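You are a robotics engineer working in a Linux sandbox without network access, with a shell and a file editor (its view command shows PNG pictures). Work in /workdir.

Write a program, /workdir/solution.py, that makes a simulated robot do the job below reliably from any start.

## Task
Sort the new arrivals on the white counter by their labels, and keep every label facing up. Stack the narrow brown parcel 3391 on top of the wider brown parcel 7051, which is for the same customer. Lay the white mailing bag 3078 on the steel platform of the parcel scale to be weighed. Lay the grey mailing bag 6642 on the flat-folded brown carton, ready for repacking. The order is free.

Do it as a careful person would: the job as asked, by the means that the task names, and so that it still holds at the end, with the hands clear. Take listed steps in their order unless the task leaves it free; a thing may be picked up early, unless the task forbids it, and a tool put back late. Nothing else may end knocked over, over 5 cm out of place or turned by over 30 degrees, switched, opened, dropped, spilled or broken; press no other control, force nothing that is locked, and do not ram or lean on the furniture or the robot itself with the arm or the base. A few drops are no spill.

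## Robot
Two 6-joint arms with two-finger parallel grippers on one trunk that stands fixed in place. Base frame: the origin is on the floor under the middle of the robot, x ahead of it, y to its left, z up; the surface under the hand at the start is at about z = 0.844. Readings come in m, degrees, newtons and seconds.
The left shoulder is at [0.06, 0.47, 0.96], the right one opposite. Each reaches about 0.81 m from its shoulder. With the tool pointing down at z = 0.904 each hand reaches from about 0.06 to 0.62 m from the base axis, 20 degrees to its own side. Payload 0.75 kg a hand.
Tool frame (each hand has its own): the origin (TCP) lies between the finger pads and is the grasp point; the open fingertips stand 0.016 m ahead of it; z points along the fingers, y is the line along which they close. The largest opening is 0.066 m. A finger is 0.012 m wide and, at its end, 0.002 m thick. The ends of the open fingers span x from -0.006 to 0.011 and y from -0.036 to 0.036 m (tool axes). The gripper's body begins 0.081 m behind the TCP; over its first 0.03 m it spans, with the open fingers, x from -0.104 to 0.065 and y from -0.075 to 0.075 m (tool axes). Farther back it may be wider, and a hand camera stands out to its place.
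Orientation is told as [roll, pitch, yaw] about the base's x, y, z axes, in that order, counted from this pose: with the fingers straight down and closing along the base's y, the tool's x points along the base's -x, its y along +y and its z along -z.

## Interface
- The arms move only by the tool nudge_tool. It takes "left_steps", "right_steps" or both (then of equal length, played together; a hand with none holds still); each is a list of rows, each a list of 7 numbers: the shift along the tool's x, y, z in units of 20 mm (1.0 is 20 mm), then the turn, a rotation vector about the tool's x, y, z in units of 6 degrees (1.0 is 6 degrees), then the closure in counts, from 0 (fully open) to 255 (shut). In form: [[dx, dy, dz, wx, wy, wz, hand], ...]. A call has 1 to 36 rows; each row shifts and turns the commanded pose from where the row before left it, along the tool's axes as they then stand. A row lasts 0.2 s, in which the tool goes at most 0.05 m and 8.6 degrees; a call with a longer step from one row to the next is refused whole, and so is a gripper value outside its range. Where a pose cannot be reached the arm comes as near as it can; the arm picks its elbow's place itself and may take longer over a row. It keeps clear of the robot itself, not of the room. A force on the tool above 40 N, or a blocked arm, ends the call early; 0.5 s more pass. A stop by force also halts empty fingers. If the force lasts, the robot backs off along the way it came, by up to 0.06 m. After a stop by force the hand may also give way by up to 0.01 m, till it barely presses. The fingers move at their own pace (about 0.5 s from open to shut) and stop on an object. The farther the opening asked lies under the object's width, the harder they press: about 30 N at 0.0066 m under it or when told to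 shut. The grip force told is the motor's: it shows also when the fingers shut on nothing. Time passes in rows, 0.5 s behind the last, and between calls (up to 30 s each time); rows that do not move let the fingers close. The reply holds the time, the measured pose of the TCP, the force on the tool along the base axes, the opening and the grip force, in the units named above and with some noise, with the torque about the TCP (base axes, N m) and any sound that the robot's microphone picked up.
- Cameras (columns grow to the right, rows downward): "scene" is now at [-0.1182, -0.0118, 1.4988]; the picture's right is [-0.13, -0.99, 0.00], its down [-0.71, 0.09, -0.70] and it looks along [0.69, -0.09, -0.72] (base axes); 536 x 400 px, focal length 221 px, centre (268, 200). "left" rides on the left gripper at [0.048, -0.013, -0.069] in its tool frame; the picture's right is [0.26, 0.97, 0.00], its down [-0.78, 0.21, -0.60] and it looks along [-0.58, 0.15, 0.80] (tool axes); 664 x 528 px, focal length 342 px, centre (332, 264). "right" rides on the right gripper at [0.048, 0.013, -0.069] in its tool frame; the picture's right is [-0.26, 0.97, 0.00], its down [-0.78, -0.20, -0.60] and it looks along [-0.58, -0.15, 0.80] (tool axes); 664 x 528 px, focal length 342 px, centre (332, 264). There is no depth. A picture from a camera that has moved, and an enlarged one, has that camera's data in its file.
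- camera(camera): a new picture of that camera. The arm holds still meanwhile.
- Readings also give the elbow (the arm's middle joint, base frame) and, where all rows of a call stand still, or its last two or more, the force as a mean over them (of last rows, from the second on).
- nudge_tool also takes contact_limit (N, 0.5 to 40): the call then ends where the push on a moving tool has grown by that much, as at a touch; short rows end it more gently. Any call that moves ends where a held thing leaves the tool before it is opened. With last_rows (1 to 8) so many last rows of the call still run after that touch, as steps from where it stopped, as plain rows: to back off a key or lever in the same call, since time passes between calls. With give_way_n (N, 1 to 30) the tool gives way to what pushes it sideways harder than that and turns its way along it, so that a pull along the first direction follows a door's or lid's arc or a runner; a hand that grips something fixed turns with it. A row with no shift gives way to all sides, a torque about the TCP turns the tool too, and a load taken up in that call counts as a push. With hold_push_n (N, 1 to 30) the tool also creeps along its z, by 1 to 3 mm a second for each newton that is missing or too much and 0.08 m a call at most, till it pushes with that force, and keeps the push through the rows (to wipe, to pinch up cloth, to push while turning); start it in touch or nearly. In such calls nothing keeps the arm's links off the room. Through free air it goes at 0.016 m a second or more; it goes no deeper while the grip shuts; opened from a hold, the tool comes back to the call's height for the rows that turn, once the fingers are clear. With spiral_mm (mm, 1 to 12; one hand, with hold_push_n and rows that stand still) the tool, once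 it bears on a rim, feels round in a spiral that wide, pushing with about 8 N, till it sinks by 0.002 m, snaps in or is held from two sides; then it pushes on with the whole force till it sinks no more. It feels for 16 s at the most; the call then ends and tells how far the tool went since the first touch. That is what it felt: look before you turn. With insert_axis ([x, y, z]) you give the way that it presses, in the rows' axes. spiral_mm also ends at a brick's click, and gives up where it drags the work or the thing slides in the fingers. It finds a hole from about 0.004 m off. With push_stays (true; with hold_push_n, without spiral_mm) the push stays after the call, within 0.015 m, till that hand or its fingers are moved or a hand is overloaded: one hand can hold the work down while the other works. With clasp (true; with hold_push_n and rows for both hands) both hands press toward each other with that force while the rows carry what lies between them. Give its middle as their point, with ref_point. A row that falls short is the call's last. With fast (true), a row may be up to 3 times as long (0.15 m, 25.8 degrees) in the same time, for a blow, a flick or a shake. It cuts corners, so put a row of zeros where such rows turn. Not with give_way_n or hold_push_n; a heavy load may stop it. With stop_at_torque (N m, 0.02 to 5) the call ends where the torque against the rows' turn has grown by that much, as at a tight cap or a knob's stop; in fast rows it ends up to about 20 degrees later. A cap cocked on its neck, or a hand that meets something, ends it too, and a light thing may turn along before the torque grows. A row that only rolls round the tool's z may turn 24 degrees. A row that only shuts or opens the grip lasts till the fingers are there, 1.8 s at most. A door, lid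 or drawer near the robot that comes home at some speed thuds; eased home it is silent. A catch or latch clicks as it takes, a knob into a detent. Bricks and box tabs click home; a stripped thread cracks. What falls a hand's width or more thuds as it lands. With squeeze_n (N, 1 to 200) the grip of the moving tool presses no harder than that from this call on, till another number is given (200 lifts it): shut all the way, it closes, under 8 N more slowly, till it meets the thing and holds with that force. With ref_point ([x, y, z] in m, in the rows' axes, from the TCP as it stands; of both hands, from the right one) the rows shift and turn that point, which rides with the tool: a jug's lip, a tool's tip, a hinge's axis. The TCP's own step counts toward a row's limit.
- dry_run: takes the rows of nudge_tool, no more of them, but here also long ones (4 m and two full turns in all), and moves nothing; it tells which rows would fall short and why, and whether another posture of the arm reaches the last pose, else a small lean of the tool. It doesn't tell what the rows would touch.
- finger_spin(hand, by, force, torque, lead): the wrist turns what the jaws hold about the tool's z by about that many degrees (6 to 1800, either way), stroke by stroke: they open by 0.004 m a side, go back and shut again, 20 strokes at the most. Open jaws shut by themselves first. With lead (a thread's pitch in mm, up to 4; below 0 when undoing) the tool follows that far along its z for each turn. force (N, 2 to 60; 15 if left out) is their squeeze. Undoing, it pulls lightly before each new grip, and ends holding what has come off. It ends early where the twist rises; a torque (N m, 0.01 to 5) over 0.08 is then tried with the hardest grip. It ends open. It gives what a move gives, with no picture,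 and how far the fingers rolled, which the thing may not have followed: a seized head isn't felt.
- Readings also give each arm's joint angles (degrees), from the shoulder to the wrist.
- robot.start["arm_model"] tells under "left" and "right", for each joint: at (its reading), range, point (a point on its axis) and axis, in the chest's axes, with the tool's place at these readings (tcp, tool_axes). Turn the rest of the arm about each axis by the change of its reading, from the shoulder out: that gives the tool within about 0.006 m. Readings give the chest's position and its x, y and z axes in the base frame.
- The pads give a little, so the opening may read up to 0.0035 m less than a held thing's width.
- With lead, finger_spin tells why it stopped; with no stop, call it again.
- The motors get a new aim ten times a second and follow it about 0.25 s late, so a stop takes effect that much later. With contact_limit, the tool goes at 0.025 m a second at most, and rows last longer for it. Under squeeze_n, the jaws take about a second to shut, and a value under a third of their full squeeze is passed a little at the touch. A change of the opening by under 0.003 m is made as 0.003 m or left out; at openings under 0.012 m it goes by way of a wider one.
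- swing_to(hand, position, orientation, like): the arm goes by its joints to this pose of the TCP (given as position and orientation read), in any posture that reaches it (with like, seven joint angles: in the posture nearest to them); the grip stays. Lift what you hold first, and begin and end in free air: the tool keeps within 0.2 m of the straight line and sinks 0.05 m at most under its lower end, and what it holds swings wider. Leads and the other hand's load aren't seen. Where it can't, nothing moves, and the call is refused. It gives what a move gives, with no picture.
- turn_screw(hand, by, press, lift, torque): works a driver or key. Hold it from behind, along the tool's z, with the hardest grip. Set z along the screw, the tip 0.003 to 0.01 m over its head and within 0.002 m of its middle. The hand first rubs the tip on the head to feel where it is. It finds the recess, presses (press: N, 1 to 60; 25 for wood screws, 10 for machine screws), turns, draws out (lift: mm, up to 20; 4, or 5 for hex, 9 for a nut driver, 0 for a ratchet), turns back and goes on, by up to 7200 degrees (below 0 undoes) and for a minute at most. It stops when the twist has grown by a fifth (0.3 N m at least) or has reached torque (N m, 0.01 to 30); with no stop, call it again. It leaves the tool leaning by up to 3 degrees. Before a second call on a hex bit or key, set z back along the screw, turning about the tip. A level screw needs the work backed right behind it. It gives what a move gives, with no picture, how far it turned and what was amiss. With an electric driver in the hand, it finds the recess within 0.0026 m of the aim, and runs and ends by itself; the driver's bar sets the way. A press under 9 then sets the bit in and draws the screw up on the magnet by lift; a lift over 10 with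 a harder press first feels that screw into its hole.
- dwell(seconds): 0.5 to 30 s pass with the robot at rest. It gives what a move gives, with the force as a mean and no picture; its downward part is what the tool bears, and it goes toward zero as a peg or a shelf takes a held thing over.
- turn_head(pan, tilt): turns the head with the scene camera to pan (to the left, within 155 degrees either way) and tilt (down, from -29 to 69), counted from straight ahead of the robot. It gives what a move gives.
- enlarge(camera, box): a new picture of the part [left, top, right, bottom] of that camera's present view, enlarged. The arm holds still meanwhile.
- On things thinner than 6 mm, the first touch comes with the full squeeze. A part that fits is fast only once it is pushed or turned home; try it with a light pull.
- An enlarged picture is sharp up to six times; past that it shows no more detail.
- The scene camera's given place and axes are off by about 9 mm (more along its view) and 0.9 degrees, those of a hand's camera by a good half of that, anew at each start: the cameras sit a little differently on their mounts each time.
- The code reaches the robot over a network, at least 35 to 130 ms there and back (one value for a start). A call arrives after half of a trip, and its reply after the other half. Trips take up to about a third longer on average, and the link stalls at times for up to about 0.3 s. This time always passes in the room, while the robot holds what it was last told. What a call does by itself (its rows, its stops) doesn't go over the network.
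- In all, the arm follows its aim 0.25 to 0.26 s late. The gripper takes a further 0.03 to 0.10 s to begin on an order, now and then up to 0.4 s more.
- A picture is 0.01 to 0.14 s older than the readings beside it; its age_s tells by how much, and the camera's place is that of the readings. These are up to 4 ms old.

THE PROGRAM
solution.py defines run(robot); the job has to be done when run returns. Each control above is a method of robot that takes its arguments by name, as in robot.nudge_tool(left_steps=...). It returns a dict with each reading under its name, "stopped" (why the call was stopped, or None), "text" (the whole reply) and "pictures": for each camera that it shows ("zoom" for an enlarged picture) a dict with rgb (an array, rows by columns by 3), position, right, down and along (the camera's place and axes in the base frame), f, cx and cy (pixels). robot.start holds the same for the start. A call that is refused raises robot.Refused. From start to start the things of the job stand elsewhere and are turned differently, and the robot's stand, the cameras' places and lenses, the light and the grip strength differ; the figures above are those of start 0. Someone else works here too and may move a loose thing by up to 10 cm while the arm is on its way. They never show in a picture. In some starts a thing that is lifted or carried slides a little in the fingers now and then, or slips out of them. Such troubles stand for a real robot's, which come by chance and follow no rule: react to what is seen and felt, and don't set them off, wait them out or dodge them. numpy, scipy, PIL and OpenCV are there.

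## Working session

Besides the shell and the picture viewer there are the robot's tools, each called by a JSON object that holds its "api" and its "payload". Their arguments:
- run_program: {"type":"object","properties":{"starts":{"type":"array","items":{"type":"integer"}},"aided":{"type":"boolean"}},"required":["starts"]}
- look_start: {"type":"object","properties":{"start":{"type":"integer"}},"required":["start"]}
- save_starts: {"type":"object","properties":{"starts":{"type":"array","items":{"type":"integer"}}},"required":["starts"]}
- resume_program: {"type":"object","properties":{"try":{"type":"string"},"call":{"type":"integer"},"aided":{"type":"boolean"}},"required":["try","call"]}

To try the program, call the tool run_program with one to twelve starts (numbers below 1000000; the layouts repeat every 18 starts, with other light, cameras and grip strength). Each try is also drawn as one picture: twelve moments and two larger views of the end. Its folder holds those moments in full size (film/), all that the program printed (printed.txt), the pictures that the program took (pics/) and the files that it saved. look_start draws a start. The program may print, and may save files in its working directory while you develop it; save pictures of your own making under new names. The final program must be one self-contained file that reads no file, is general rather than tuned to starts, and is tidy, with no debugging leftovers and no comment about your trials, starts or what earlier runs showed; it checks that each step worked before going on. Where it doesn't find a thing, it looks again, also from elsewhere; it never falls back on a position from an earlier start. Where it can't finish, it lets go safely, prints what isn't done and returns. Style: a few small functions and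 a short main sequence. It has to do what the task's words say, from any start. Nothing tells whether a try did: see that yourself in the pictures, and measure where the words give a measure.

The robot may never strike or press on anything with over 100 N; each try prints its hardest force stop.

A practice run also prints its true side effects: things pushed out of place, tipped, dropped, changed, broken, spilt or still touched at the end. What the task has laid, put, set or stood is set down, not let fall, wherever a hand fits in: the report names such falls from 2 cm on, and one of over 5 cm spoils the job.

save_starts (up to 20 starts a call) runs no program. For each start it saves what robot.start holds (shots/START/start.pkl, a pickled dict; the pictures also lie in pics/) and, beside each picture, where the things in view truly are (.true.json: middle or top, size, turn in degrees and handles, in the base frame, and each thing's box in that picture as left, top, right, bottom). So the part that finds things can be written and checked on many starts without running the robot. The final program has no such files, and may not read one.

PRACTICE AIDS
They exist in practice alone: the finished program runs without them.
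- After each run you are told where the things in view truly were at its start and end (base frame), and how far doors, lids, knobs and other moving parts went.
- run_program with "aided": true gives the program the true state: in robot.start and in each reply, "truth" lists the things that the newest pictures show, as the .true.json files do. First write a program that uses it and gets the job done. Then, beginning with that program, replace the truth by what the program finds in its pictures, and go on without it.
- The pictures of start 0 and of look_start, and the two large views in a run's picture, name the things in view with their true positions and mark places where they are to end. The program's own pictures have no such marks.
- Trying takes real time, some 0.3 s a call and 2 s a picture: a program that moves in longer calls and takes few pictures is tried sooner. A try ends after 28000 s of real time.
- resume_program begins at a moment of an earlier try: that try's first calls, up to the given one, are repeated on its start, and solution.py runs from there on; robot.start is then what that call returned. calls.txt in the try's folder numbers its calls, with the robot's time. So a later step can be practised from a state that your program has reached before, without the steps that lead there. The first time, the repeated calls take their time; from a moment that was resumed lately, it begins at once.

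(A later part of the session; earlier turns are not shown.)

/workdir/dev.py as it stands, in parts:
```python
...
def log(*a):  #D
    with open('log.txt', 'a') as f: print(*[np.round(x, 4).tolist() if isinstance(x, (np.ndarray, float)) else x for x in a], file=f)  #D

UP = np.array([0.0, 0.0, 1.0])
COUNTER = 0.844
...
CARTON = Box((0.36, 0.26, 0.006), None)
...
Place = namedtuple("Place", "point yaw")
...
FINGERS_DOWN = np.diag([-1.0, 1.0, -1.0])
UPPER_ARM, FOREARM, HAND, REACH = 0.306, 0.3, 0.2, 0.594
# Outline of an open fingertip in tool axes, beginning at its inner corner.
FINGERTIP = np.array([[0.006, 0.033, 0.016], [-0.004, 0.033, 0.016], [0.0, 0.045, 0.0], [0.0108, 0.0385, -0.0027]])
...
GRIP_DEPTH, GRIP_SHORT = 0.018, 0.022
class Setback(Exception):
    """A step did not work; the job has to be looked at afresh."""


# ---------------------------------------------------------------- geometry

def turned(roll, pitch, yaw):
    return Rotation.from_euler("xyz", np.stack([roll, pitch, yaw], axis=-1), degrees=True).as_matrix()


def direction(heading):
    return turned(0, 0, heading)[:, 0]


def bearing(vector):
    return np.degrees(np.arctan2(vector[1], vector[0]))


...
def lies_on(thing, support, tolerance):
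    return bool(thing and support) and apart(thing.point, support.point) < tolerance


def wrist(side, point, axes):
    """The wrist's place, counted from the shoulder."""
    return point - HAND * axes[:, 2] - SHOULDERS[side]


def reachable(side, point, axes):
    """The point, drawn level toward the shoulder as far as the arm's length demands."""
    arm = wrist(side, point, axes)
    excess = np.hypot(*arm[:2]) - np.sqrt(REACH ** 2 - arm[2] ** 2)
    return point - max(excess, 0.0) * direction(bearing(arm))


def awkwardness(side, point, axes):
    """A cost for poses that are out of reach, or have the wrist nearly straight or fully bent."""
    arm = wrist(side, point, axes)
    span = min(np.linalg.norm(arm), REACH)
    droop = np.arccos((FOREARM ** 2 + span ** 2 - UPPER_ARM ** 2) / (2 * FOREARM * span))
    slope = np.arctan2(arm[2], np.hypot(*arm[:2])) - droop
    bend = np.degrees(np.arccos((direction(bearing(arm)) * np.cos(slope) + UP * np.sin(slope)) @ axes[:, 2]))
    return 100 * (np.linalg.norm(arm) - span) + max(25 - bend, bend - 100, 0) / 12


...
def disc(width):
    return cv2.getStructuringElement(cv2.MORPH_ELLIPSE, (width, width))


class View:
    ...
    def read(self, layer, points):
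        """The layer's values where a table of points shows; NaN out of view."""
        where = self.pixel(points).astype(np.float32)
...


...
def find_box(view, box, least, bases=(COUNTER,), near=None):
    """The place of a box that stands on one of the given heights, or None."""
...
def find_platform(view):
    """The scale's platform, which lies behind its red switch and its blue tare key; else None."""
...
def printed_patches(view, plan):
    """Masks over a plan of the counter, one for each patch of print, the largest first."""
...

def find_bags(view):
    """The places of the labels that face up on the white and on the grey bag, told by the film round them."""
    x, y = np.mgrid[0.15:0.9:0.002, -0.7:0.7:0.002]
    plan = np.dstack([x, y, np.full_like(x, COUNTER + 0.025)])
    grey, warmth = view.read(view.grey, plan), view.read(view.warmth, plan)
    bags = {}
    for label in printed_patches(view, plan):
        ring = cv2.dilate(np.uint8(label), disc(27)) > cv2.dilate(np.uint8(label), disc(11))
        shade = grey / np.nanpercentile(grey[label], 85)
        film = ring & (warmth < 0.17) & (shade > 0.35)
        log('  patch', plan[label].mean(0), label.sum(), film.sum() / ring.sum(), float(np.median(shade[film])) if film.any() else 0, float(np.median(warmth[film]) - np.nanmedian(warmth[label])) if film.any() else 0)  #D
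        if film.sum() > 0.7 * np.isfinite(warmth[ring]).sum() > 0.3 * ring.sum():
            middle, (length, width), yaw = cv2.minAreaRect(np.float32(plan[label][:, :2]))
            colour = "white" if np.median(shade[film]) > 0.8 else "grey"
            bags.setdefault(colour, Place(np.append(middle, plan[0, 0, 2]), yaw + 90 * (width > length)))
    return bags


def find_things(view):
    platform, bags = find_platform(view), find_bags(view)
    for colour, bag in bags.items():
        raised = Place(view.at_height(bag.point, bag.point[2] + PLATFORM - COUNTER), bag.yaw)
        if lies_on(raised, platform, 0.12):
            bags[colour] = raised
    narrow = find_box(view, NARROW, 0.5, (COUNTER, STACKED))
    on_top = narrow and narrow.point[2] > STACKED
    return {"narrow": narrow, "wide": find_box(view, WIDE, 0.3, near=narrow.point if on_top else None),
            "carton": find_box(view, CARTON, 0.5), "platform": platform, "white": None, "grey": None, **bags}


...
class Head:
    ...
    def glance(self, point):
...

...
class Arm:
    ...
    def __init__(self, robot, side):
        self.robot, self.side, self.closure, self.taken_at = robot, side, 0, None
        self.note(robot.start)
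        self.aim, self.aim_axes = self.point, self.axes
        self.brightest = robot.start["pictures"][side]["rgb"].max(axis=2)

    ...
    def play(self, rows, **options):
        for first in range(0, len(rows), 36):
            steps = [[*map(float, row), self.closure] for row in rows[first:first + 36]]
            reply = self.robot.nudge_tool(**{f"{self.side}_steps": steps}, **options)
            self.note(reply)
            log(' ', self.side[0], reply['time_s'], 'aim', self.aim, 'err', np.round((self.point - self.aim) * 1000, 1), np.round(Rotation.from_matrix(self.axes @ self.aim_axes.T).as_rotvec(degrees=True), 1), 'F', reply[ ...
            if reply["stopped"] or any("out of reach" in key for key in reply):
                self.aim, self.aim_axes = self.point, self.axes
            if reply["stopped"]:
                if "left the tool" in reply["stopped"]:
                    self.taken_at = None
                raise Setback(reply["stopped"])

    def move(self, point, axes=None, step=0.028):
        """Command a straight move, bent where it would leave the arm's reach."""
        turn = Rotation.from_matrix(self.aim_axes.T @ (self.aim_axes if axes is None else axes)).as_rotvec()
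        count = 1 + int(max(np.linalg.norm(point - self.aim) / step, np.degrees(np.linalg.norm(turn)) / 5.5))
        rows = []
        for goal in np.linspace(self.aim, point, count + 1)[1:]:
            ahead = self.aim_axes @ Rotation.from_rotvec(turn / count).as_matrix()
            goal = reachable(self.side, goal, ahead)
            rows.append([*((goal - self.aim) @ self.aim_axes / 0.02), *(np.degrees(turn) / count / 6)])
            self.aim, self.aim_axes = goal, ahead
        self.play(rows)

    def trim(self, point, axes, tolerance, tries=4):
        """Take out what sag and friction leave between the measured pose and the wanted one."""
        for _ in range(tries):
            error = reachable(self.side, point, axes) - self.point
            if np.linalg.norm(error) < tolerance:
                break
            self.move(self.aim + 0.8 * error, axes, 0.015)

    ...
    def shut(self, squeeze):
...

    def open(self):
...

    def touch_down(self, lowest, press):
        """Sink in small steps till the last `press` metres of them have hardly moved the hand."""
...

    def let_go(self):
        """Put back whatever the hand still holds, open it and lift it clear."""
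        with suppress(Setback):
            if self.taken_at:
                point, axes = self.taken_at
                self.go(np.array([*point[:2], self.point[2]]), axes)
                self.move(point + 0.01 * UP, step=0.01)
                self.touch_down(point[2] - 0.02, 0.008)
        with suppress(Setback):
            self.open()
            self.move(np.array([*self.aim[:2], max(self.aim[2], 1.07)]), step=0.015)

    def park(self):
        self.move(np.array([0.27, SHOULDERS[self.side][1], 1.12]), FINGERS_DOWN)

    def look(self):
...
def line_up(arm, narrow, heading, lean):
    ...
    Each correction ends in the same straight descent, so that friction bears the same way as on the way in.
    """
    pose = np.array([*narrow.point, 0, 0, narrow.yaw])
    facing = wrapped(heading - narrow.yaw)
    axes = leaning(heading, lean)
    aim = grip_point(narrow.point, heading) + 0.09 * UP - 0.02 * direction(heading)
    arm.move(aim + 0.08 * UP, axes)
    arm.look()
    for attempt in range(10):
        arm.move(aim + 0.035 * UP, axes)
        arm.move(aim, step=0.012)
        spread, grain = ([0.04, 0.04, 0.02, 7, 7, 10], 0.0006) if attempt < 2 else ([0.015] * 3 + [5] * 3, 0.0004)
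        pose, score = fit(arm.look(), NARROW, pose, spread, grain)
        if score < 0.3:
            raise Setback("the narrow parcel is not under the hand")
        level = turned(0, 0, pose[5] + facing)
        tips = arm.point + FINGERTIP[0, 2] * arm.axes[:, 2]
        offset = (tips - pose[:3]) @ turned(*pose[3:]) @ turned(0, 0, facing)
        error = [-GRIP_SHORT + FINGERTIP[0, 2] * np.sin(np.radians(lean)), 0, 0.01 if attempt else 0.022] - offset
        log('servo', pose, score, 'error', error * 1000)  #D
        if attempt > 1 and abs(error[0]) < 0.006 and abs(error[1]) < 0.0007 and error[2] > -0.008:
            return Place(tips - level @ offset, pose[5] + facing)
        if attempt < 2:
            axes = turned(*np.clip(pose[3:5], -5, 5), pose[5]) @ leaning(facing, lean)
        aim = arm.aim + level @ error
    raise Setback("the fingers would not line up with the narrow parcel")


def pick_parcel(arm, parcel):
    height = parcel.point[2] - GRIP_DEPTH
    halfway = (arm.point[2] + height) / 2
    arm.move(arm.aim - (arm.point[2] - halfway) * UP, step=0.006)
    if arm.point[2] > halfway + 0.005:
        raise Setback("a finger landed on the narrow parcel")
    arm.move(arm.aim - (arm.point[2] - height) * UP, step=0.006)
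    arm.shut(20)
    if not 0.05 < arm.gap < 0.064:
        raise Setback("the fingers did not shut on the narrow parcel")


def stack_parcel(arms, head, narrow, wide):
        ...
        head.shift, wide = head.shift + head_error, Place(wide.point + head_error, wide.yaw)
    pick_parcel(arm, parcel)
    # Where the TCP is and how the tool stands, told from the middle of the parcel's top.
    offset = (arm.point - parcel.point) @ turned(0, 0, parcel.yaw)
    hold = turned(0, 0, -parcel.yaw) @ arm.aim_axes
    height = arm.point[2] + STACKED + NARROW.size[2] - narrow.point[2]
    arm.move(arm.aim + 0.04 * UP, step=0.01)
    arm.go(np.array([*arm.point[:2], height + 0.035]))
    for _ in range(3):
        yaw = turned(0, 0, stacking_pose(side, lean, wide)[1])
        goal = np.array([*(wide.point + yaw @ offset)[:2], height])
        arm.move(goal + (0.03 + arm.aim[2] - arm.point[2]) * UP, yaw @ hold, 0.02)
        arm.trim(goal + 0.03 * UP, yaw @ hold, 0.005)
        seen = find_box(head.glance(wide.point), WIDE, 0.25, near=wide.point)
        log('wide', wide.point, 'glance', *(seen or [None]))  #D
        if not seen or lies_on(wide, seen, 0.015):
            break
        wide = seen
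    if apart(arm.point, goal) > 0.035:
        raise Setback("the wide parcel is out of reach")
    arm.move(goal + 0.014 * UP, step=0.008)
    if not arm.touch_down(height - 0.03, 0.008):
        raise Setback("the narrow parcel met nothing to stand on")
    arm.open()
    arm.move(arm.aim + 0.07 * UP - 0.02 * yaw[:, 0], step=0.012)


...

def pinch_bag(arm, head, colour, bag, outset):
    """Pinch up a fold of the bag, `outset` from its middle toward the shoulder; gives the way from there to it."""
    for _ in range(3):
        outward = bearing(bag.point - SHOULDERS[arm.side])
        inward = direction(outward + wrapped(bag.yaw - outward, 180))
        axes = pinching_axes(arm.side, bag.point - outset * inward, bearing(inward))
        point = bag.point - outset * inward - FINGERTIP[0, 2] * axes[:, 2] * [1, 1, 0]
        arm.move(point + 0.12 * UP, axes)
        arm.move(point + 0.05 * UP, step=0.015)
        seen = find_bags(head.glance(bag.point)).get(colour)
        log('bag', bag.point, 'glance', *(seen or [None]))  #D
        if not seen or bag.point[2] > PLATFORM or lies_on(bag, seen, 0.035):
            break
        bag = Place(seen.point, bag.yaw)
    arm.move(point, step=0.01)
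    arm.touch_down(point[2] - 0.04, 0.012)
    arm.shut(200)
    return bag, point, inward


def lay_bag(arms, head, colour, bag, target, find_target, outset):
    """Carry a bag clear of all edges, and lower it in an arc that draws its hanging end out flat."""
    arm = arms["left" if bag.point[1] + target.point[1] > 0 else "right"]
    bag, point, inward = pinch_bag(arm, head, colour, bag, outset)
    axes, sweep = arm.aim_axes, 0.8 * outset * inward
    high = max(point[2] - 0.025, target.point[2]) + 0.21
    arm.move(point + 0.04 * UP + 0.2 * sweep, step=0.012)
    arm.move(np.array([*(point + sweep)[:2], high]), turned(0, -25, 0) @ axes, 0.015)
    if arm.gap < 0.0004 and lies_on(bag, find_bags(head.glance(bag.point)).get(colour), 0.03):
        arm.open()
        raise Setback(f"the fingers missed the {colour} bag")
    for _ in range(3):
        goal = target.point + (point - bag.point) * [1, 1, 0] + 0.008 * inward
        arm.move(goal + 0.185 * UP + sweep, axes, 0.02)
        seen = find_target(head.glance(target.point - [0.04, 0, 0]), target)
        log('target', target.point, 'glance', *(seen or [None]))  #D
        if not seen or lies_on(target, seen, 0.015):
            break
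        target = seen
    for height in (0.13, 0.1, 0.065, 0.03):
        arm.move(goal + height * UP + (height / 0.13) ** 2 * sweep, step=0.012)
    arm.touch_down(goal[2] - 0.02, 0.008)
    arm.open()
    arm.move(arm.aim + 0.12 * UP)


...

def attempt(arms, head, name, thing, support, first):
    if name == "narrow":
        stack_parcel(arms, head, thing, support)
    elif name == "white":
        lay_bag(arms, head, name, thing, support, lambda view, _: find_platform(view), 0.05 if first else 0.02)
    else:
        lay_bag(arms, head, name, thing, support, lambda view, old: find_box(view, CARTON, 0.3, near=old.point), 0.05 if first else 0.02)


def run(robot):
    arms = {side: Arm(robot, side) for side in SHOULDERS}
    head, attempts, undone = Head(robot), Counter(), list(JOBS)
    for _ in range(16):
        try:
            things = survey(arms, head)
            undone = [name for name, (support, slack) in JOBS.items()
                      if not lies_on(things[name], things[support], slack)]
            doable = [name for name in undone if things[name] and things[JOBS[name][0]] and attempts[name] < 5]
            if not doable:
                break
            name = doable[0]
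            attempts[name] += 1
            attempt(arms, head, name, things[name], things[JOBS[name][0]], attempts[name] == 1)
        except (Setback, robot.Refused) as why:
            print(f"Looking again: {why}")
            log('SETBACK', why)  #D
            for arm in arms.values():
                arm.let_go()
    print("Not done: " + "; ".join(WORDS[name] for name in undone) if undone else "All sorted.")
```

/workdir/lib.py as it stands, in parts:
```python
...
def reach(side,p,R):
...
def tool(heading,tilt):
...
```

```bash
cd /workdir && sed -n 350,362p dev_old.py; grep -h -B2 -A3 'gap 0.0 25' runs/019_start13/log.txt | cut -c1-170 | head -20; echo; grep -h -B3 -A3 'gap 0.0 0.1' runs/022_start7/log.txt | cut -c1-170 | head -30; cat px.py | head -40
```

```text
    def go(self, point, axes=None, tolerance=0.006):
        self.move(point, axes)
        self.trim(point, self.aim_axes, tolerance)

    def grip(self, closure, squeeze=200):
        self.closure = closure
        self.play([np.zeros(6)] * 3, squeeze_n=squeeze)

    def touch_down(self, lowest, press):
        """Sink in small steps till the last `press` metres of them have hardly moved the hand."""
        heights, span = [self.point[2]], round(press / 0.004)
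        while self.aim[2] > lowest:
  l 48.5 aim [0.389, 0.33, 0.914] err [1.8, -1.1, 4.7] [-0.9, -0.7, 0.3] F [3.9, -1.2, 7.6] gap 0.0 23.9 q [23, 6, 0, 111, 1, 62, -67]  
  l 49.2 aim [0.389, 0.33, 0.91] err [2.3, -1.3, 4.7] [-0.9, -0.7, 0.3] F [3.2, -1.6, 7.4] gap 0.0 24.1 q [23, 6, 0, 111, 1, 62, -67]  
  l 50.0 aim [0.389, 0.33, 0.906] err [2.5, -1.5, 4.7] [-1.0, -0.8, 0.2] F [4.4, -1.0, 9.2] gap 0.0 25.0 q [23, 6, 0, 112, 1, 61, -67]  
  l 50.7 aim [0.389, 0.33, 0.902] err [2.8, -1.5, 5.9] [-1.0, -0.9, 0.1] F [3.3, -2.4, 9.2] gap 0.0 24.2 q [23, 6, 0, 112, 1, 60, -67]  
  l 51.5 aim [0.389, 0.33, 0.898] err [3.2, -2.3, 7.6] [-1.2, -1.2, 0.0] F [5.5, -0.5, 12.0] gap 0.0 24.3 q [23, 7, 0, 112, 1, 59, -67]  
  l 52.2 aim [0.389, 0.33, 0.894] err [4.5, -4.7, 11.0] [-1.6, -1.7, 0.0] F [3.7, -3.9, 18.5] gap 0.0 24.0 q [23, 7, 0, 112, 1, 59, -67]  
  l 53.0 aim [0.389, 0.33, 0.89] err [5.2, -5.1, 14.5] [-1.7, -2.0, 0.0] F [5.8, -3.0, 24.8] gap 0.0 25.0 q [23, 7, 0, 113, 1, 58, -67]  
  l 59.4 aim [0.389, 0.33, 0.89] err [5.3, -6.4, 15.3] [-2.1, -2.2, 0.3] F [5.7, -3.8, 27.4] gap 0.0181 0.1 q [23, 6, 0, 113, 1, 58, -67]  
  l 60.6 aim [0.389, 0.33, 0.97] err [-3.6, 0.4, -12.6] [-0.3, 1.6, -0.0] F [-1.7, 0.9, -8.6] gap 0.0659 0.1 q [23, 3, 0, 106, 1, 72, -68]  
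  l 61.8 aim [0.389, 0.33, 0.978] err [-2.5, 1.5, -11.3] [0.0, 1.4, -0.2] F [-1.9, 0.4, -9.4] gap 0.0 25.1 q [23, 3, 0, 105, 0, 74, -68]  
  l 63.4 aim [0.389, 0.33, 0.918] err [2.4, -0.4, 5.0] [-0.8, -0.5, 0.0] F [3.3, -0.8, 6.5] gap 0.0 25.0 q [23, 5, 0, 110, 0, 64, -68]  
  l 64.1 aim [0.389, 0.33, 0.914] err [2.7, -0.9, 4.6] [-0.8, -0.5, 0.0] F [3.3, 0.1, 7.2] gap 0.0 25.4 q [23, 6, 0, 111, 0, 63, -68]  
  l 64.9 aim [0.389, 0.33, 0.91] err [2.3, -0.6, 4.7] [-0.8, -0.5, 0.0] F [3.4, -0.9, 7.5] gap 0.0 24.7 q [23, 6, 0, 111, 1, 62, -68]  
  l 65.6 aim [0.389, 0.33, 0.906] err [2.2, -0.8, 5.3] [-0.8, -0.6, 0.0] F [4.5, -0.6, 8.8] gap 0.0 25.0 q [23, 6, 0, 112, 1, 61, -68]  
  l 66.4 aim [0.389, 0.33, 0.902] err [3.7, -1.4, 8.3] [-1.0, -1.0, 0.0] F [2.2, -0.3, 13.8] gap 0.0 25.1 q [23, 6, 0, 112, 1, 61, -68]  
  l 67.1 aim [0.389, 0.33, 0.898] err [4.5, -1.8, 11.6] [-1.2, -1.3, 0.1] F [3.9, 0.3, 18.0] gap 0.0 24.8 q [23, 6, 0, 112, 1, 60, -68]  
  l 67.9 aim [0.389, 0.33, 0.894] err [5.5, -2.7, 14.9] [-1.5, -1.8, 0.1] F [2.9, 0.1, 24.9] gap 0.0 24.8 q [23, 6, 0, 112, 1, 59, -68]  
  l 69.4 aim [0.389, 0.33, 0.894] err [4.4, -3.8, 10.9] [-1.4, -1.6, -0.2] F [-1.0, -1.0, 16.2] gap 0.0658 0.0 q [23, 7, 0, 112, 1, 59, -68]  
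--
  r 109.7 aim [0.27, -0.47, 1.12] err [3.3, -0.1, -7.8] [1.2, 1.0, 0.3] F [2.3, 0.8, -9.2] gap 0.0659 0.2 q [-1, -26, 0, 105, 1, 102, -1]  

  l 281.6 aim [0.5682, -0.0562, 0.857] err [-5.5, -7.1, 13.2] [-1.3, 0.3, -0.5] F [-1.6, 3.1, 15.7] gap 0.0657 0.0 q [44, 62, 0, 34, 13, 38, -16]  
  l 283.5 aim [0.5682, -0.0562, 0.857] err [-19.7, -19.4, 10.2] [-1.9, 1.1, -1.8] F [-27.2, 19.5, 11.4] gap 0.0 23.4 q [46, 63, 0, 35, 14, 38, -17]  
  l 287.9 aim [0.5631, -0.0546, 0.909] err [-13.4, -4.8, -41.5] [1.8, 2.8, -1.0] F [14.1, -15.6, -6.3] gap 0.0 23.6 q [45, 61, 0, 35, 11, 42, -15]  
  l 291.1 aim [0.5614, -0.0509, 1.098] err [-2.2, -13.4, -120.9] [2.0, 13.8, -0.1] F [-3.3, 4.9, 0.4] gap 0.0 0.1 q [47, 54, 0, 34, -2, 42, -11] stopped in row 13 (left h
SETBACK stopped in row 13 (left hand): the force on the tool passed its limit at 40 N (the readings are from after the stop); the commanded pose is now the measured one
  l 292.2 aim [0.5482, -0.0489, 0.9771] err [0.2, -1.5, -17.6] [0.8, 0.7, -0.2] F [-2.8, 1.7, -5.5] gap 0.0 0.0 q [45, 54, 0, 34, 8, 50, -12]  
  l 293.0 aim [0.5459, -0.0454, 0.9912] err [0.6, -1.7, -26.1] [1.2, 1.2, -0.2] F [8.5, -9.9, -4.4] gap 0.0 0.0 q [45, 53, 0, 34, 8, 51, -12]  
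  l 293.8 aim [0.5437, -0.0433, 1.0008] err [1.3, -1.8, -25.4] [1.3, 1.3, -0.3] F [22.4, -23.8, 1.4] gap 0.0 0.1 q [45, 52, 0, 33, 8, 52, -12]  
  l 297.0 aim [0.5612, -0.0618, 0.8802] err [-1.3, 0.3, 3.5] [-0.1, 0.3, -0.1] F [-23.3, 21.8, 1.1] gap 0.0 0.0 q [45, 61, 0, 34, 10, 41, -14]  
  l 297.8 aim [0.5612, -0.0618, 0.8762] err [-1.0, 0.0, 4.5] [-0.2, 0.2, -0.2] F [-24.1, 23.8, 2.1] gap 0.0 0.1 q [45, 62, 0, 34, 10, 40, -14]  
  l 298.5 aim [0.5612, -0.0618, 0.8722] err [0.2, -1.2, 10.1] [-0.6, -0.3, -0.1] F [-0.3, 0.2, 4.9] gap 0.0 0.1 q [45, 62, 0, 34, 10, 40, -15]  
  l 300.1 aim [0.5612, -0.0618, 0.8722] err [0.1, -1.5, 7.8] [-0.5, -0.1, -0.2] F [-19.9, 16.8, 1.4] gap 0.0659 0.1 q [45, 62, 0, 34, 11, 40, -15]  
  l 303.5 aim [0.5239, -0.0246, 1.07] err [2.6, 0.2, -19.1] [0.6, 1.1, -0.0] F [24.6, -23.5, 6.2] gap 0.0659 0.0 q [45, 43, 0, 36, 8, 58, -11]  
  r 304.7 aim [0.27, -0.47, 1.12] err [-0.5, 2.2, -2.8] [0.4, 0.2, -0.4] F [-2.1, -1.9, -2.4] gap 0.066 0.1 q [0, -27, 0, 105, 0, 102, 1]  
--
  l 363.6 aim [0.5674, -0.0561, 0.861] err [0.1, -0.9, 10.4] [-0.6, -0.2, -0.1] F [-9.8, 8.5, 5.9] gap 0.0659 0.0 q [44, 62, 0, 34, 13, 39, -19]  
  l 364.4 aim [0.5674, -0.0561, 0.857] err [1.5, -1.6, 14.1] [-1.2, -0.3, 0.0] F [16.2, -13.8, 9.6] gap 0.066 0.3 q [44, 62, 0, 34, 14, 38, -19]  
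  l 365.9 aim [0.5674, -0.0561, 0.857] err [0.7, -1.1, 10.6] [-0.9, -0.2, -0.2] F [-25.8, 22.6, 2.3] gap 0.0 25.2 q [44, 63, 0, 34, 14, 39, -19]  
  l 370.8 aim [0.5624, -0.0545, 0.909] err [0.4, 3.4, -27.4] [1.0, 1.7, -0.1] F [18.0, -17.2, 1.0] gap 0.0 0.1 q [44, 61, 0, 34, 12, 43, -17] stopped in row 19 (left hand
SETBACK stopped in row 19 (left hand): the force on the tool passed its limit at 40 N (the readings are from after the stop); the commanded pose is now the measured one
  l 371.6 aim [0.5665, -0.0554, 0.8816] err [-0.4, 2.1, 5.1] [0.2, 0.2, 0.1] F [-11.0, 11.5, 1.0] gap 0.0 0.1 q [44, 61, 0, 34, 12, 42, -17]  
  l 372.4 aim [0.5665, -0.0554, 0.8811] err [0.4, 0.7, 6.9] [-0.1, -0.2, 0.1] F [9.5, -7.6, 2.6] gap 0.0 0.1 q [44, 61, 0, 34, 12, 41, -17]  
  l 373.1 aim [0.5665, -0.0554, 0.8771] err [0.8, 0.4, 11.4] [-0.1, -0.4, 0.1] F [-0.7, 1.8, 2.4] gap 0.0 0.0 q [44, 61, 0, 34, 12, 41, -18]  
  l 373.9 aim [0.5665, -0.0554, 0.8731] err [1.4, -0.2, 15.2] [-0.5, -0.7, 0.1] F [7.2, -7.4, 4.9] gap 0.0 0.2 q [44, 61, 0, 34, 12, 40, -18]  
  l 375.5 aim [0.5665, -0.0554, 0.8731] err [1.4, -0.2, 13.8] [-0.4, -0.7, 0.1] F [-19.9, 20.0, -0.5] gap 0.0655 0.0 q [44, 61, 0, 34, 12, 40, -18]  
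--
  l 442.4 aim [0.5682, -0.0557, 0.845] err [2.8, -2.8, 26.1] [-1.3, -1.0, 0.3] F [13.4, -11.0, 10.9] gap 0.0655 0.1 q [44, 63, 0, 34, 13, 38, -18]  
  l 443.9 aim [0.5682, -0.0557, 0.845] err [-6.4, -10.1, 21.9] [-1.1, -0.7, -0.6] F [-26.5, 21.2, 4.0] gap 0.0 25.4 q [45, 63, 0, 34, 13, 38, -18]  
  l 448.1 aim [0.5631, -0.0541, 0.909] err [0.5, 1.4, -17.4] [1.1, 1.0, 0.1] F [15.6, -13.6, -5.4] gap 0.0 25.6 q [44, 61, 0, 32, 11, 44, -16]  
  l 449.4 aim [0.5612, -0.0505, 1.098] err [1.8, -5.4, -184.8] [0.9, 23.3, 0.3] F [2.8, -4.1, 1.9] gap 0.0 0.1 q [45, 59, 0, 34, 8, 43, -15] stopped in row 4 (left hand):
def thing(r,name):return [o for o in r['truth'] if o['name']==name]
def zoom(robot,p,w=110):
    c=robot.start['pictures']['scene'];d=np.array(p)-c['position'];z=d@c['along']
    u=c['cx']+c['f']*(d@c['right'])/z;v=c['cy']+c['f']*(d@c['down'])/z
    return robot.enlarge(camera='scene',box=[int(u-w/2),int(v-w*.373),int(u+w/2),int(v+w*.373)])
def res(arm,g,name,w=110):
    r=zoom(arm.robot,g,w)
    o=min(thing(r,'mailing bag'),key=lambda o:np.linalg.norm(np.array(o['centre'])-g))
    c=np.array(o['corners']);log('RES',arm.side[0],name,'c-g',np.round((np.array(o['centre'])-g)*1000).astype(int),'c-tcp',np.round((np.array(o['centre'])-arm.point)*1000).astype(int),'low',round((c[:,2].min()-arm.point[2])*1000),'top',round((o['top_z']-g[2])*1000),'area',round(cv2.contourArea(np.float32(c[:,:2])),4),'gap',arm.gap)
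def cnt(gap):return int(round(255*(1-gap/0.066)))
def setup(robot):
    b=sorted(thing(robot.start,'mailing bag'),key=lambda o:o['centre'][1])
    g,w=np.array(b[0]['centre']),np.array(b[1]['centre'])
    ca=np.array(thing(robot.start,'flat-folded carton')[0]['centre'])+UP*0.003;pl=np.array(thing(robot.start,'scale platform')[0]['top'])
    arms={s:Arm(robot,s) for s in SHOULDERS}
    arms['right'].park()
    return round(ca[0]*1000),((arms['left'],w,pl,0.08,0.109),(arms['right'],g,ca,0.084,0.119))
X=np.array([1.,0,0]);Y=np.array([0,1.,0])
```

```bash
cd /workdir && cp dev.py dev_022.py && python3 - <<'EOF'
s=open('dev.py').read()
def rep(a,b,n=1):
    global s
    assert s.count(a)==n,(a,s.count(a))
    s=s.replace(a,b)
rep("UPPER_ARM, FOREARM, HAND, REACH = 0.306, 0.3, 0.2, 0.594\n",
"""UPPER_ARM, FOREARM, HAND = 0.306, 0.3, 0.2
# From shoulder to wrist. Past the easy reach the joints' friction begins to read as a large force.
EASY_REACH, FULL_REACH = 0.582, 0.594
""")
rep('''    """A step did not work; the job has to be looked at afresh."""
''','''    """A step did not work; the job has to be looked at afresh."""


class ForceStop(Setback):
    """A move was stopped by the force on the tool."""
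''')
rep('''def reachable(side, point, axes):
    """The point, drawn level toward the shoulder as far as the arm's length demands."""
    arm = wrist(side, point, axes)
    excess = np.hypot(*arm[:2]) - np.sqrt(REACH ** 2 - arm[2] ** 2)
    return point - max(excess, 0.0) * direction(bearing(arm))


''','')
rep("""    span = min(np.linalg.norm(arm), REACH)
""","""    span = min(np.linalg.norm(arm), FULL_REACH)
""")
rep("""    return 100 * (np.linalg.norm(arm) - span) + max(25 - bend, bend - 100, 0) / 12
""","""    stretch = 100 * (np.linalg.norm(arm) - span) + 40 * max(span - EASY_REACH, 0)
    return stretch + max(25 - bend, bend - 100, 0) / 12
""")
# bags
a=s.index("def find_bags(view):"); b=s.index("def find_things(view):")
s=s[:a]+'''def bag_labels(view):
    """The labels that face up on bags, largest first: the place of each, and how white the film round it is."""
    x, y = np.mgrid[0.15:0.9:0.002, -0.7:0.7:0.002]
    plan = np.dstack([x, y, np.full_like(x, COUNTER + 0.025)])
    grey, warmth = view.read(view.grey, plan), view.read(view.warmth, plan)
    labels = []
    for label in printed_patches(view, plan):
        ring = cv2.dilate(np.uint8(label), disc(27)) > cv2.dilate(np.uint8(label), disc(11))
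        shade = grey / np.nanpercentile(grey[label], 85)
        film = ring & (warmth < 0.17) & (shade > 0.35)
        log('  patch', plan[label].mean(0), label.sum(), film.sum() / ring.sum(), float(np.median(shade[film])) if film.any() else 0, float(np.median(warmth[film]) - np.nanmedian(warmth[label])) if film.any() else 0)  #D
        if film.sum() > 0.7 * np.isfinite(warmth[ring]).sum() > 0.3 * ring.sum():
            middle, (length, width), yaw = cv2.minAreaRect(np.float32(plan[label][:, :2]))
            whiteness = np.median(shade[film]) + 2 * (np.median(warmth[film]) - np.nanmedian(warmth[label]))
            place = Place(np.append(middle, plan[0, 0, 2]), yaw + 90 * (width > length))
            if not any(lies_on(place, other, 0.12) for other, _ in labels):
                labels.append((place, whiteness))
    return labels


def find_bags(view):
    labels = sorted(bag_labels(view)[:2], key=lambda label: label[1])
    if len(labels) == 2:
        return {"grey": labels[0][0], "white": labels[1][0]}
    return {"white" if whiteness > 0.85 else "grey": place for place, whiteness in labels}


def find_bag_near(view, bag):
    return next((place for place, _ in bag_labels(view) if lies_on(place, bag, 0.14)), None)


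'''+s[b:]
rep("""        self.robot, self.side, self.closure, self.taken_at = robot, side, 0, None
""","""        self.robot, self.side, self.reach = robot, side, EASY_REACH
        self.closure, self.taken_at = 0, None
""")
rep("""                raise Setback(reply["stopped"])
""","""                raise (ForceStop if "force" in reply["stopped"] else Setback)(reply["stopped"])
""")
a=s.index("    def move(self, point, axes=None, step=0.028):"); b=s.index("    def trim(")
s=s[:a]+'''    def reachable(self, point, axes):
        """The point, drawn level toward the shoulder as far as the arm's reach demands."""
        arm = wrist(self.side, point, axes)
        excess = np.hypot(*arm[:2]) - np.sqrt(self.reach ** 2 - arm[2] ** 2)
        return point - max(excess, 0.0) * direction(bearing(arm))

    def glide(self, point, axes, step):
        """Command a straight move, bent where it would leave the arm's reach."""
        turn = Rotation.from_matrix(self.aim_axes.T @ axes).as_rotvec()
        count = 1 + int(max(np.linalg.norm(point - self.aim) / step, np.degrees(np.linalg.norm(turn)) / 5.5))
        rows = []
        for goal in np.linspace(self.aim, point, count + 1)[1:]:
            ahead = self.aim_axes @ Rotation.from_rotvec(turn / count).as_matrix()
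            goal = self.reachable(goal, ahead)
            rows.append([*((goal - self.aim) @ self.aim_axes / 0.02), *(np.degrees(turn) / count / 6)])
            self.aim, self.aim_axes = goal, ahead
        self.play(rows)

    def move(self, point, axes=None, step=0.028):
        """Glide; where the arm is stopped nearly straight, go on once more with the elbow bent further."""
        axes = self.aim_axes if axes is None else axes
        try:
            self.glide(point, axes, step)
        except ForceStop:
            if np.linalg.norm(wrist(self.side, self.point, self.axes)) < self.reach - 0.02:
                raise
            self.reach -= 0.01
            self.glide(point, axes, step)

'''+s[b:]
rep("error = reachable(self.side, point, axes) - self.point","error = self.reachable(point, axes) - self.point")
a=s.index("    def touch_down("); b=s.index("    def let_go(")
s=s[:a]+'''    def touch_down(self, lowest, press):
        """Sink in small steps, down to a height at most; tells whether something held the hand up before.

        That shows in that the hand followed less than half of the last `press` metres.
        """
        heights, span = [self.point[2]], round(press / 0.004)
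        while self.point[2] > lowest:
            try:
                self.glide(self.aim - 0.004 * UP, self.aim_axes, 0.01)
            except ForceStop:
                return True
            heights.append(self.point[2])
            lagging = self.point[2] - self.aim[2] > 0.008
            if lagging and len(heights) > span and heights[-1 - span] - heights[-1] < press / 2:
                return True
        return False

'''+s[b:]
rep("""    def park(self):
""","""    def park(self):
        self.reach = EASY_REACH
""")
rep("[0.04, 0.04, 0.02, 7, 7, 10]","[0.04, 0.04, 0.02, 9, 9, 10]")
rep("abs(error[1]) < 0.0007 and error[2] > -0.008:","abs(error[1]) < 0.0003 * (attempt + 1) and error[2] > -0.008:")
rep("for attempt in range(10):","for attempt in range(8):")
a=s.index("def pick_parcel("); b=s.index("    arm.shut(20)")
s=s[:a]+'''def pick_parcel(arm, parcel):
    if arm.touch_down(parcel.point[2] - GRIP_DEPTH + 0.002, 0.012):
        raise Setback("a finger landed on the narrow parcel")
'''+s[b:]
rep("""    for _ in range(3):
        yaw = turned(0, 0, stacking_pose""","""    arm.reach = FULL_REACH
    for _ in range(3):
        yaw = turned(0, 0, stacking_pose""")
rep("arm.touch_down(height - 0.03, 0.008)","arm.touch_down(height - 0.025, 0.008)")
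rep("def pinch_bag(arm, head, colour, bag, outset):","def pinch_bag(arm, head, bag, outset):")
rep("seen = find_bags(head.glance(bag.point)).get(colour)","seen = find_bag_near(head.glance(bag.point), bag)")
rep("""    arm.move(point, step=0.01)
    arm.touch_down(point[2] - 0.04, 0.012)
    arm.shut(200)
    return bag, point, inward
""","""    arm.move(point, step=0.01)
    arm.touch_down(point[2] - 0.035, 0.012)
    arm.shut(30)
    return bag, np.array([*arm.aim[:2], point[2]]), inward
""")
rep("pinch_bag(arm, head, colour, bag, outset)","pinch_bag(arm, head, bag, outset)")
rep("lies_on(bag, find_bags(head.glance(bag.point)).get(colour), 0.03)","lies_on(bag, find_bag_near(head.glance(bag.point), bag), 0.03)")
rep("arm.touch_down(goal[2] - 0.02, 0.008)","arm.touch_down(goal[2] - 0.01, 0.008)")
a=s.index("def attempt("); b=s.index("def run(")
s=s[:a]+'''def attempt(arms, head, name, thing, support, first):
    outset = 0.05 if first else 0.02
    if name == "narrow":
        stack_parcel(arms, head, thing, support)
    elif name == "white":
        lay_bag(arms, head, name, thing, support, lambda view, _: find_platform(view), outset)
    else:
        lay_bag(arms, head, name, thing, support, lambda view, old: find_box(view, CARTON, 0.3, near=old.point), outset)


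'''+s[b:]
open('dev.py','w').write(s)
EOF
python3 -c "import dev" && cp dev.py solution.py && cat sum.py
```

```text
import sys,glob,re
r=sys.argv[1]
for d in sorted(glob.glob(f'runs/{r}_start*'),key=lambda d:int(d.split('start')[1])):
    L=open(d+'/log.txt').read().splitlines()
    print(d[5:],'|',' / '.join(l[:90] for l in open(d+'/printed.txt').read().splitlines()[:8]),'| servo',sum(l.startswith('servo') for l in L),'pano',sum(l.startswith('panorama') for l in L),'pinch',sum(l.startswith('pinch') for l in L),'maxF',max(sum(float(x)**2 for x in re.search(r'F \[(.*?)\]',l).group(1).split(','))**.5 for l in L if ' F [' in l).__round__())
```

{"api": "run_program", "payload": {"starts": [3,7,1,9,15,17]}}

```text
start 3: the program ran to its end; ended at 187 s after 154 calls; force stops 0; side effects: none; picture: runs/023_start3/film.png
truly, at the start (base frame, m): parcel middle [0.308, 0.119, 0.881], turned -46.0 degrees; parcel middle [0.656, 0.138, 0.891], turned 90.0 degrees; mailing bag middle [0.624, 0.349, 0.854]; scale platform top [0.399, 0.38, 0.888], turned -90.0 degrees; mailing bag middle [0.639, -0.183, 0.854]; flat-folded carton middle [0.421, -0.277, 0.847], turned 114.0 degrees; scale tare key middle [0.254, 0.3, 0.877], slid to -0.0 (shut 0.0, open 0.002); parcel scale middle [0.37, 0.38, 0.866], turned -90.0 degrees; scale power switch middle [0.255, 0.465, 0.879], turned to 12.0 degrees (shut -12.0, open 12.0)
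truly, at the end (base frame, m): parcel middle [0.647, 0.139, 0.976], turned 75.0 degrees; parcel middle [0.656, 0.138, 0.891], turned 90.0 degrees; mailing bag middle [0.354, 0.361, 0.925]; mailing bag middle [0.435, -0.294, 0.877]; flat-folded carton middle [0.421, -0.277, 0.847], turned 114.0 degrees; scale power switch middle [0.255, 0.465, 0.879], turned to 12.0 degrees (shut -12.0, open 12.0); parcel scale middle [0.37, 0.38, 0.866], turned -90.0 degrees; scale tare key middle [0.254, 0.3, 0.877], slid to -0.0 (shut 0.0, open 0.002)
truly, parts that move: scale tare key slides from 0 (shut) to 2 (open) mm: -0 at the start, -0 to -0 on the way, -0 at the end; scale power switch turns from -12 (shut) to 12 (open) degrees: 12 at the start, 12 to 12 on the way, 12 at the end
Looking again: stopped in row 3 (left hand): the held thing left the tool; the commanded pose is now the measured one
All sorted.

start 7: the program ran to its end; ended at 144 s after 121 calls; force stops 0; side effects: none; picture: runs/023_start7/film.png
truly, at the start (base frame, m): parcel middle [0.403, 0.067, 0.881], turned -96.0 degrees; parcel middle [0.655, 0.071, 0.891], turned 1.0 degrees; mailing bag middle [0.624, 0.299, 0.854]; scale platform top [0.399, 0.33, 0.888], turned -90.0 degrees; mailing bag middle [0.638, -0.232, 0.855]; flat-folded carton middle [0.392, -0.323, 0.847], turned -94.0 degrees; scale tare key middle [0.254, 0.25, 0.877], slid to -0.0 (shut 0.0, open 0.002); parcel scale middle [0.37, 0.33, 0.866], turned -90.0 degrees; scale power switch middle [0.255, 0.415, 0.879], turned to 12.0 degrees (shut -12.0, open 12.0)
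truly, at the end (base frame, m): parcel middle [0.651, 0.079, 0.976], turned -144.0 degrees; parcel middle [0.655, 0.071, 0.891], turned 1.0 degrees; mailing bag middle [0.392, 0.342, 0.913]; mailing bag middle [0.419, -0.329, 0.881]; flat-folded carton middle [0.392, -0.323, 0.847], turned -94.0 degrees; scale power switch middle [0.255, 0.415, 0.879], turned to 12.0 degrees (shut -12.0, open 12.0); parcel scale middle [0.37, 0.33, 0.866], turned -90.0 degrees; scale tare key middle [0.254, 0.25, 0.877], slid to -0.0 (shut 0.0, open 0.002)
truly, parts that move: scale tare key slides from 0 (shut) to 2 (open) mm: -0 at the start, -0 to -0 on the way, -0 at the end; scale power switch turns from -12 (shut) to 12 (open) degrees: 12 at the start, 12 to 12 on the way, 12 at the end
All sorted.

start 1: the program ran to its end; ended at 161 s after 134 calls; force stops 0; side effects: none; picture: runs/023_start1/film.png
truly, at the start (base frame, m): parcel middle [0.466, 0.11, 0.881], turned -46.0 degrees; parcel middle [0.679, 0.057, 0.891], turned -68.0 degrees; mailing bag middle [0.624, 0.299, 0.854]; scale platform top [0.399, 0.33, 0.888], turned -90.0 degrees; mailing bag middle [0.638, -0.232, 0.855]; flat-folded carton middle [0.396, -0.331, 0.847], turned -77.0 degrees; scale tare key middle [0.254, 0.25, 0.877], slid to -0.0 (shut 0.0, open 0.002); parcel scale middle [0.37, 0.33, 0.866], turned -90.0 degrees; scale power switch middle [0.255, 0.415, 0.879], turned to 12.0 degrees (shut -12.0, open 12.0)
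truly, at the end (base frame, m): parcel middle [0.68, 0.064, 0.976], turned -122.0 degrees; parcel middle [0.679, 0.057, 0.891], turned -67.0 degrees; mailing bag middle [0.389, 0.342, 0.912]; scale platform top [0.399, 0.33, 0.888], turned -90.0 degrees; mailing bag middle [0.413, -0.342, 0.883]; flat-folded carton middle [0.396, -0.331, 0.847], turned -77.0 degrees; scale power switch middle [0.255, 0.415, 0.879], turned to 12.0 degrees (shut -12.0, open 12.0); parcel scale middle [0.37, 0.33, 0.866], turned -90.0 degrees; scale tare key middle [0.254, 0.25, 0.877], slid to -0.0 (shut 0.0, open 0.002)
truly, parts that move: scale tare key slides from 0 (shut) to 2 (open) mm: -0 at the start, -0 to -0 on the way, -0 at the end; scale power switch turns from -12 (shut) to 12 (open) degrees: 12 at the start, 12 to 12 on the way, 12 at the end
All sorted.

start 9: the program ran to its end; ended at 213 s after 172 calls; force stops 0; side effects: none; picture: runs/023_start9/film.png
truly, at the start (base frame, m): parcel middle [0.395, 0.002, 0.881], turned -148.0 degrees; parcel middle [0.649, 0.04, 0.891], turned 95.0 degrees; mailing bag middle [0.624, 0.248, 0.854]; scale platform top [0.399, 0.28, 0.888], turned -90.0 degrees; mailing bag middle [0.638, -0.282, 0.855]; flat-folded carton middle [0.4, -0.317, 0.847], turned 93.0 degrees; scale tare key middle [0.254, 0.2, 0.877], slid to -0.0 (shut 0.0, open 0.002); parcel scale middle [0.37, 0.28, 0.866], turned -90.0 degrees; scale power switch middle [0.255, 0.365, 0.879], turned to 12.0 degrees (shut -12.0, open 12.0)
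truly, at the end (base frame, m): parcel middle [0.643, 0.038, 0.976], turned -124.0 degrees; parcel middle [0.649, 0.04, 0.891], turned 95.0 degrees; mailing bag middle [0.376, 0.272, 0.916]; mailing bag middle [0.413, -0.321, 0.887]; flat-folded carton middle [0.4, -0.317, 0.847], turned 93.0 degrees; scale power switch middle [0.255, 0.365, 0.879], turned to 12.0 degrees (shut -12.0, open 12.0); parcel scale middle [0.37, 0.28, 0.866], turned -90.0 degrees; scale tare key middle [0.254, 0.2, 0.877], slid to -0.0 (shut 0.0, open 0.002)
truly, parts that move: scale tare key slides from 0 (shut) to 2 (open) mm: -0 at the start, -0 to -0 on the way, -0 at the end; scale power switch turns from -12 (shut) to 12 (open) degrees: 12 at the start, 12 to 12 on the way, 12 at the end
All sorted.

start 15: the program ran to its end; ended at 155 s after 123 calls; force stops 0; side effects: none; picture: runs/023_start15/film.png
truly, at the start (base frame, m): parcel middle [0.398, 0.061, 0.881], turned -33.0 degrees; parcel middle [0.656, 0.034, 0.891], turned 74.0 degrees; mailing bag middle [0.624, 0.248, 0.854]; scale platform top [0.399, 0.28, 0.888], turned -90.0 degrees; mailing bag middle [0.638, -0.282, 0.855]; flat-folded carton middle [0.407, -0.285, 0.847], turned -84.0 degrees; scale tare key middle [0.254, 0.2, 0.877], slid to -0.0 (shut 0.0, open 0.002); parcel scale middle [0.37, 0.28, 0.866], turned -90.0 degrees; scale power switch middle [0.255, 0.365, 0.879], turned to 12.0 degrees (shut -12.0, open 12.0)
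truly, at the end (base frame, m): parcel middle [0.645, 0.036, 0.976], turned 56.0 degrees; parcel middle [0.656, 0.034, 0.891], turned 74.0 degrees; mailing bag middle [0.392, 0.282, 0.909]; mailing bag middle [0.384, -0.295, 0.881]; flat-folded carton middle [0.407, -0.285, 0.847], turned -84.0 degrees; scale power switch middle [0.255, 0.365, 0.879], turned to 12.0 degrees (shut -12.0, open 12.0); parcel scale middle [0.37, 0.28, 0.866], turned -90.0 degrees; scale tare key middle [0.254, 0.2, 0.877], slid to -0.0 (shut 0.0, open 0.002)
truly, parts that move: scale tare key slides from 0 (shut) to 2 (open) mm: -0 at the start, -0 to -0 on the way, -0 at the end; scale power switch turns from -12 (shut) to 12 (open) degrees: 12 at the start, 12 to 12 on the way, 12 at the end
All sorted.

start 17: the program ran to its end; ended at 194 s after 163 calls; force stops 0; side effects: none; picture: runs/023_start17/film.png
truly, at the start (base frame, m): parcel middle [0.409, -0.015, 0.881], turned -24.0 degrees; parcel middle [0.63, 0.013, 0.891], turned 10.0 degrees; mailing bag middle [0.674, 0.249, 0.854]; scale platform top [0.449, 0.28, 0.888], turned -90.0 degrees; mailing bag middle [0.689, -0.283, 0.855]; flat-folded carton middle [0.467, -0.418, 0.847], turned -95.0 degrees; scale tare key middle [0.304, 0.2, 0.877], slid to -0.0 (shut 0.0, open 0.002); parcel scale middle [0.42, 0.28, 0.866], turned -90.0 degrees; scale power switch middle [0.305, 0.365, 0.879], turned to 12.0 degrees (shut -12.0, open 12.0)
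truly, at the end (base frame, m): parcel middle [0.632, 0.009, 0.976], turned 47.0 degrees; parcel middle [0.63, 0.013, 0.891], turned 10.0 degrees; mailing bag middle [0.423, 0.265, 0.917]; scale platform top [0.449, 0.28, 0.888], turned -90.0 degrees; mailing bag middle [0.488, -0.416, 0.887]; flat-folded carton middle [0.467, -0.418, 0.847], turned -95.0 degrees; scale power switch middle [0.305, 0.365, 0.879], turned to 12.0 degrees (shut -12.0, open 12.0); parcel scale middle [0.42, 0.28, 0.866], turned -90.0 degrees; scale tare key middle [0.304, 0.2, 0.877], slid to -0.0 (shut 0.0, open 0.002)
truly, parts that move: scale tare key slides from 0 (shut) to 2 (open) mm: -0 at the start, -0 to -0 on the way, -0 at the end; scale power switch turns from -12 (shut) to 12 (open) degrees: 12 at the start, 12 to 12 on the way, 12 at the end
All sorted.
```

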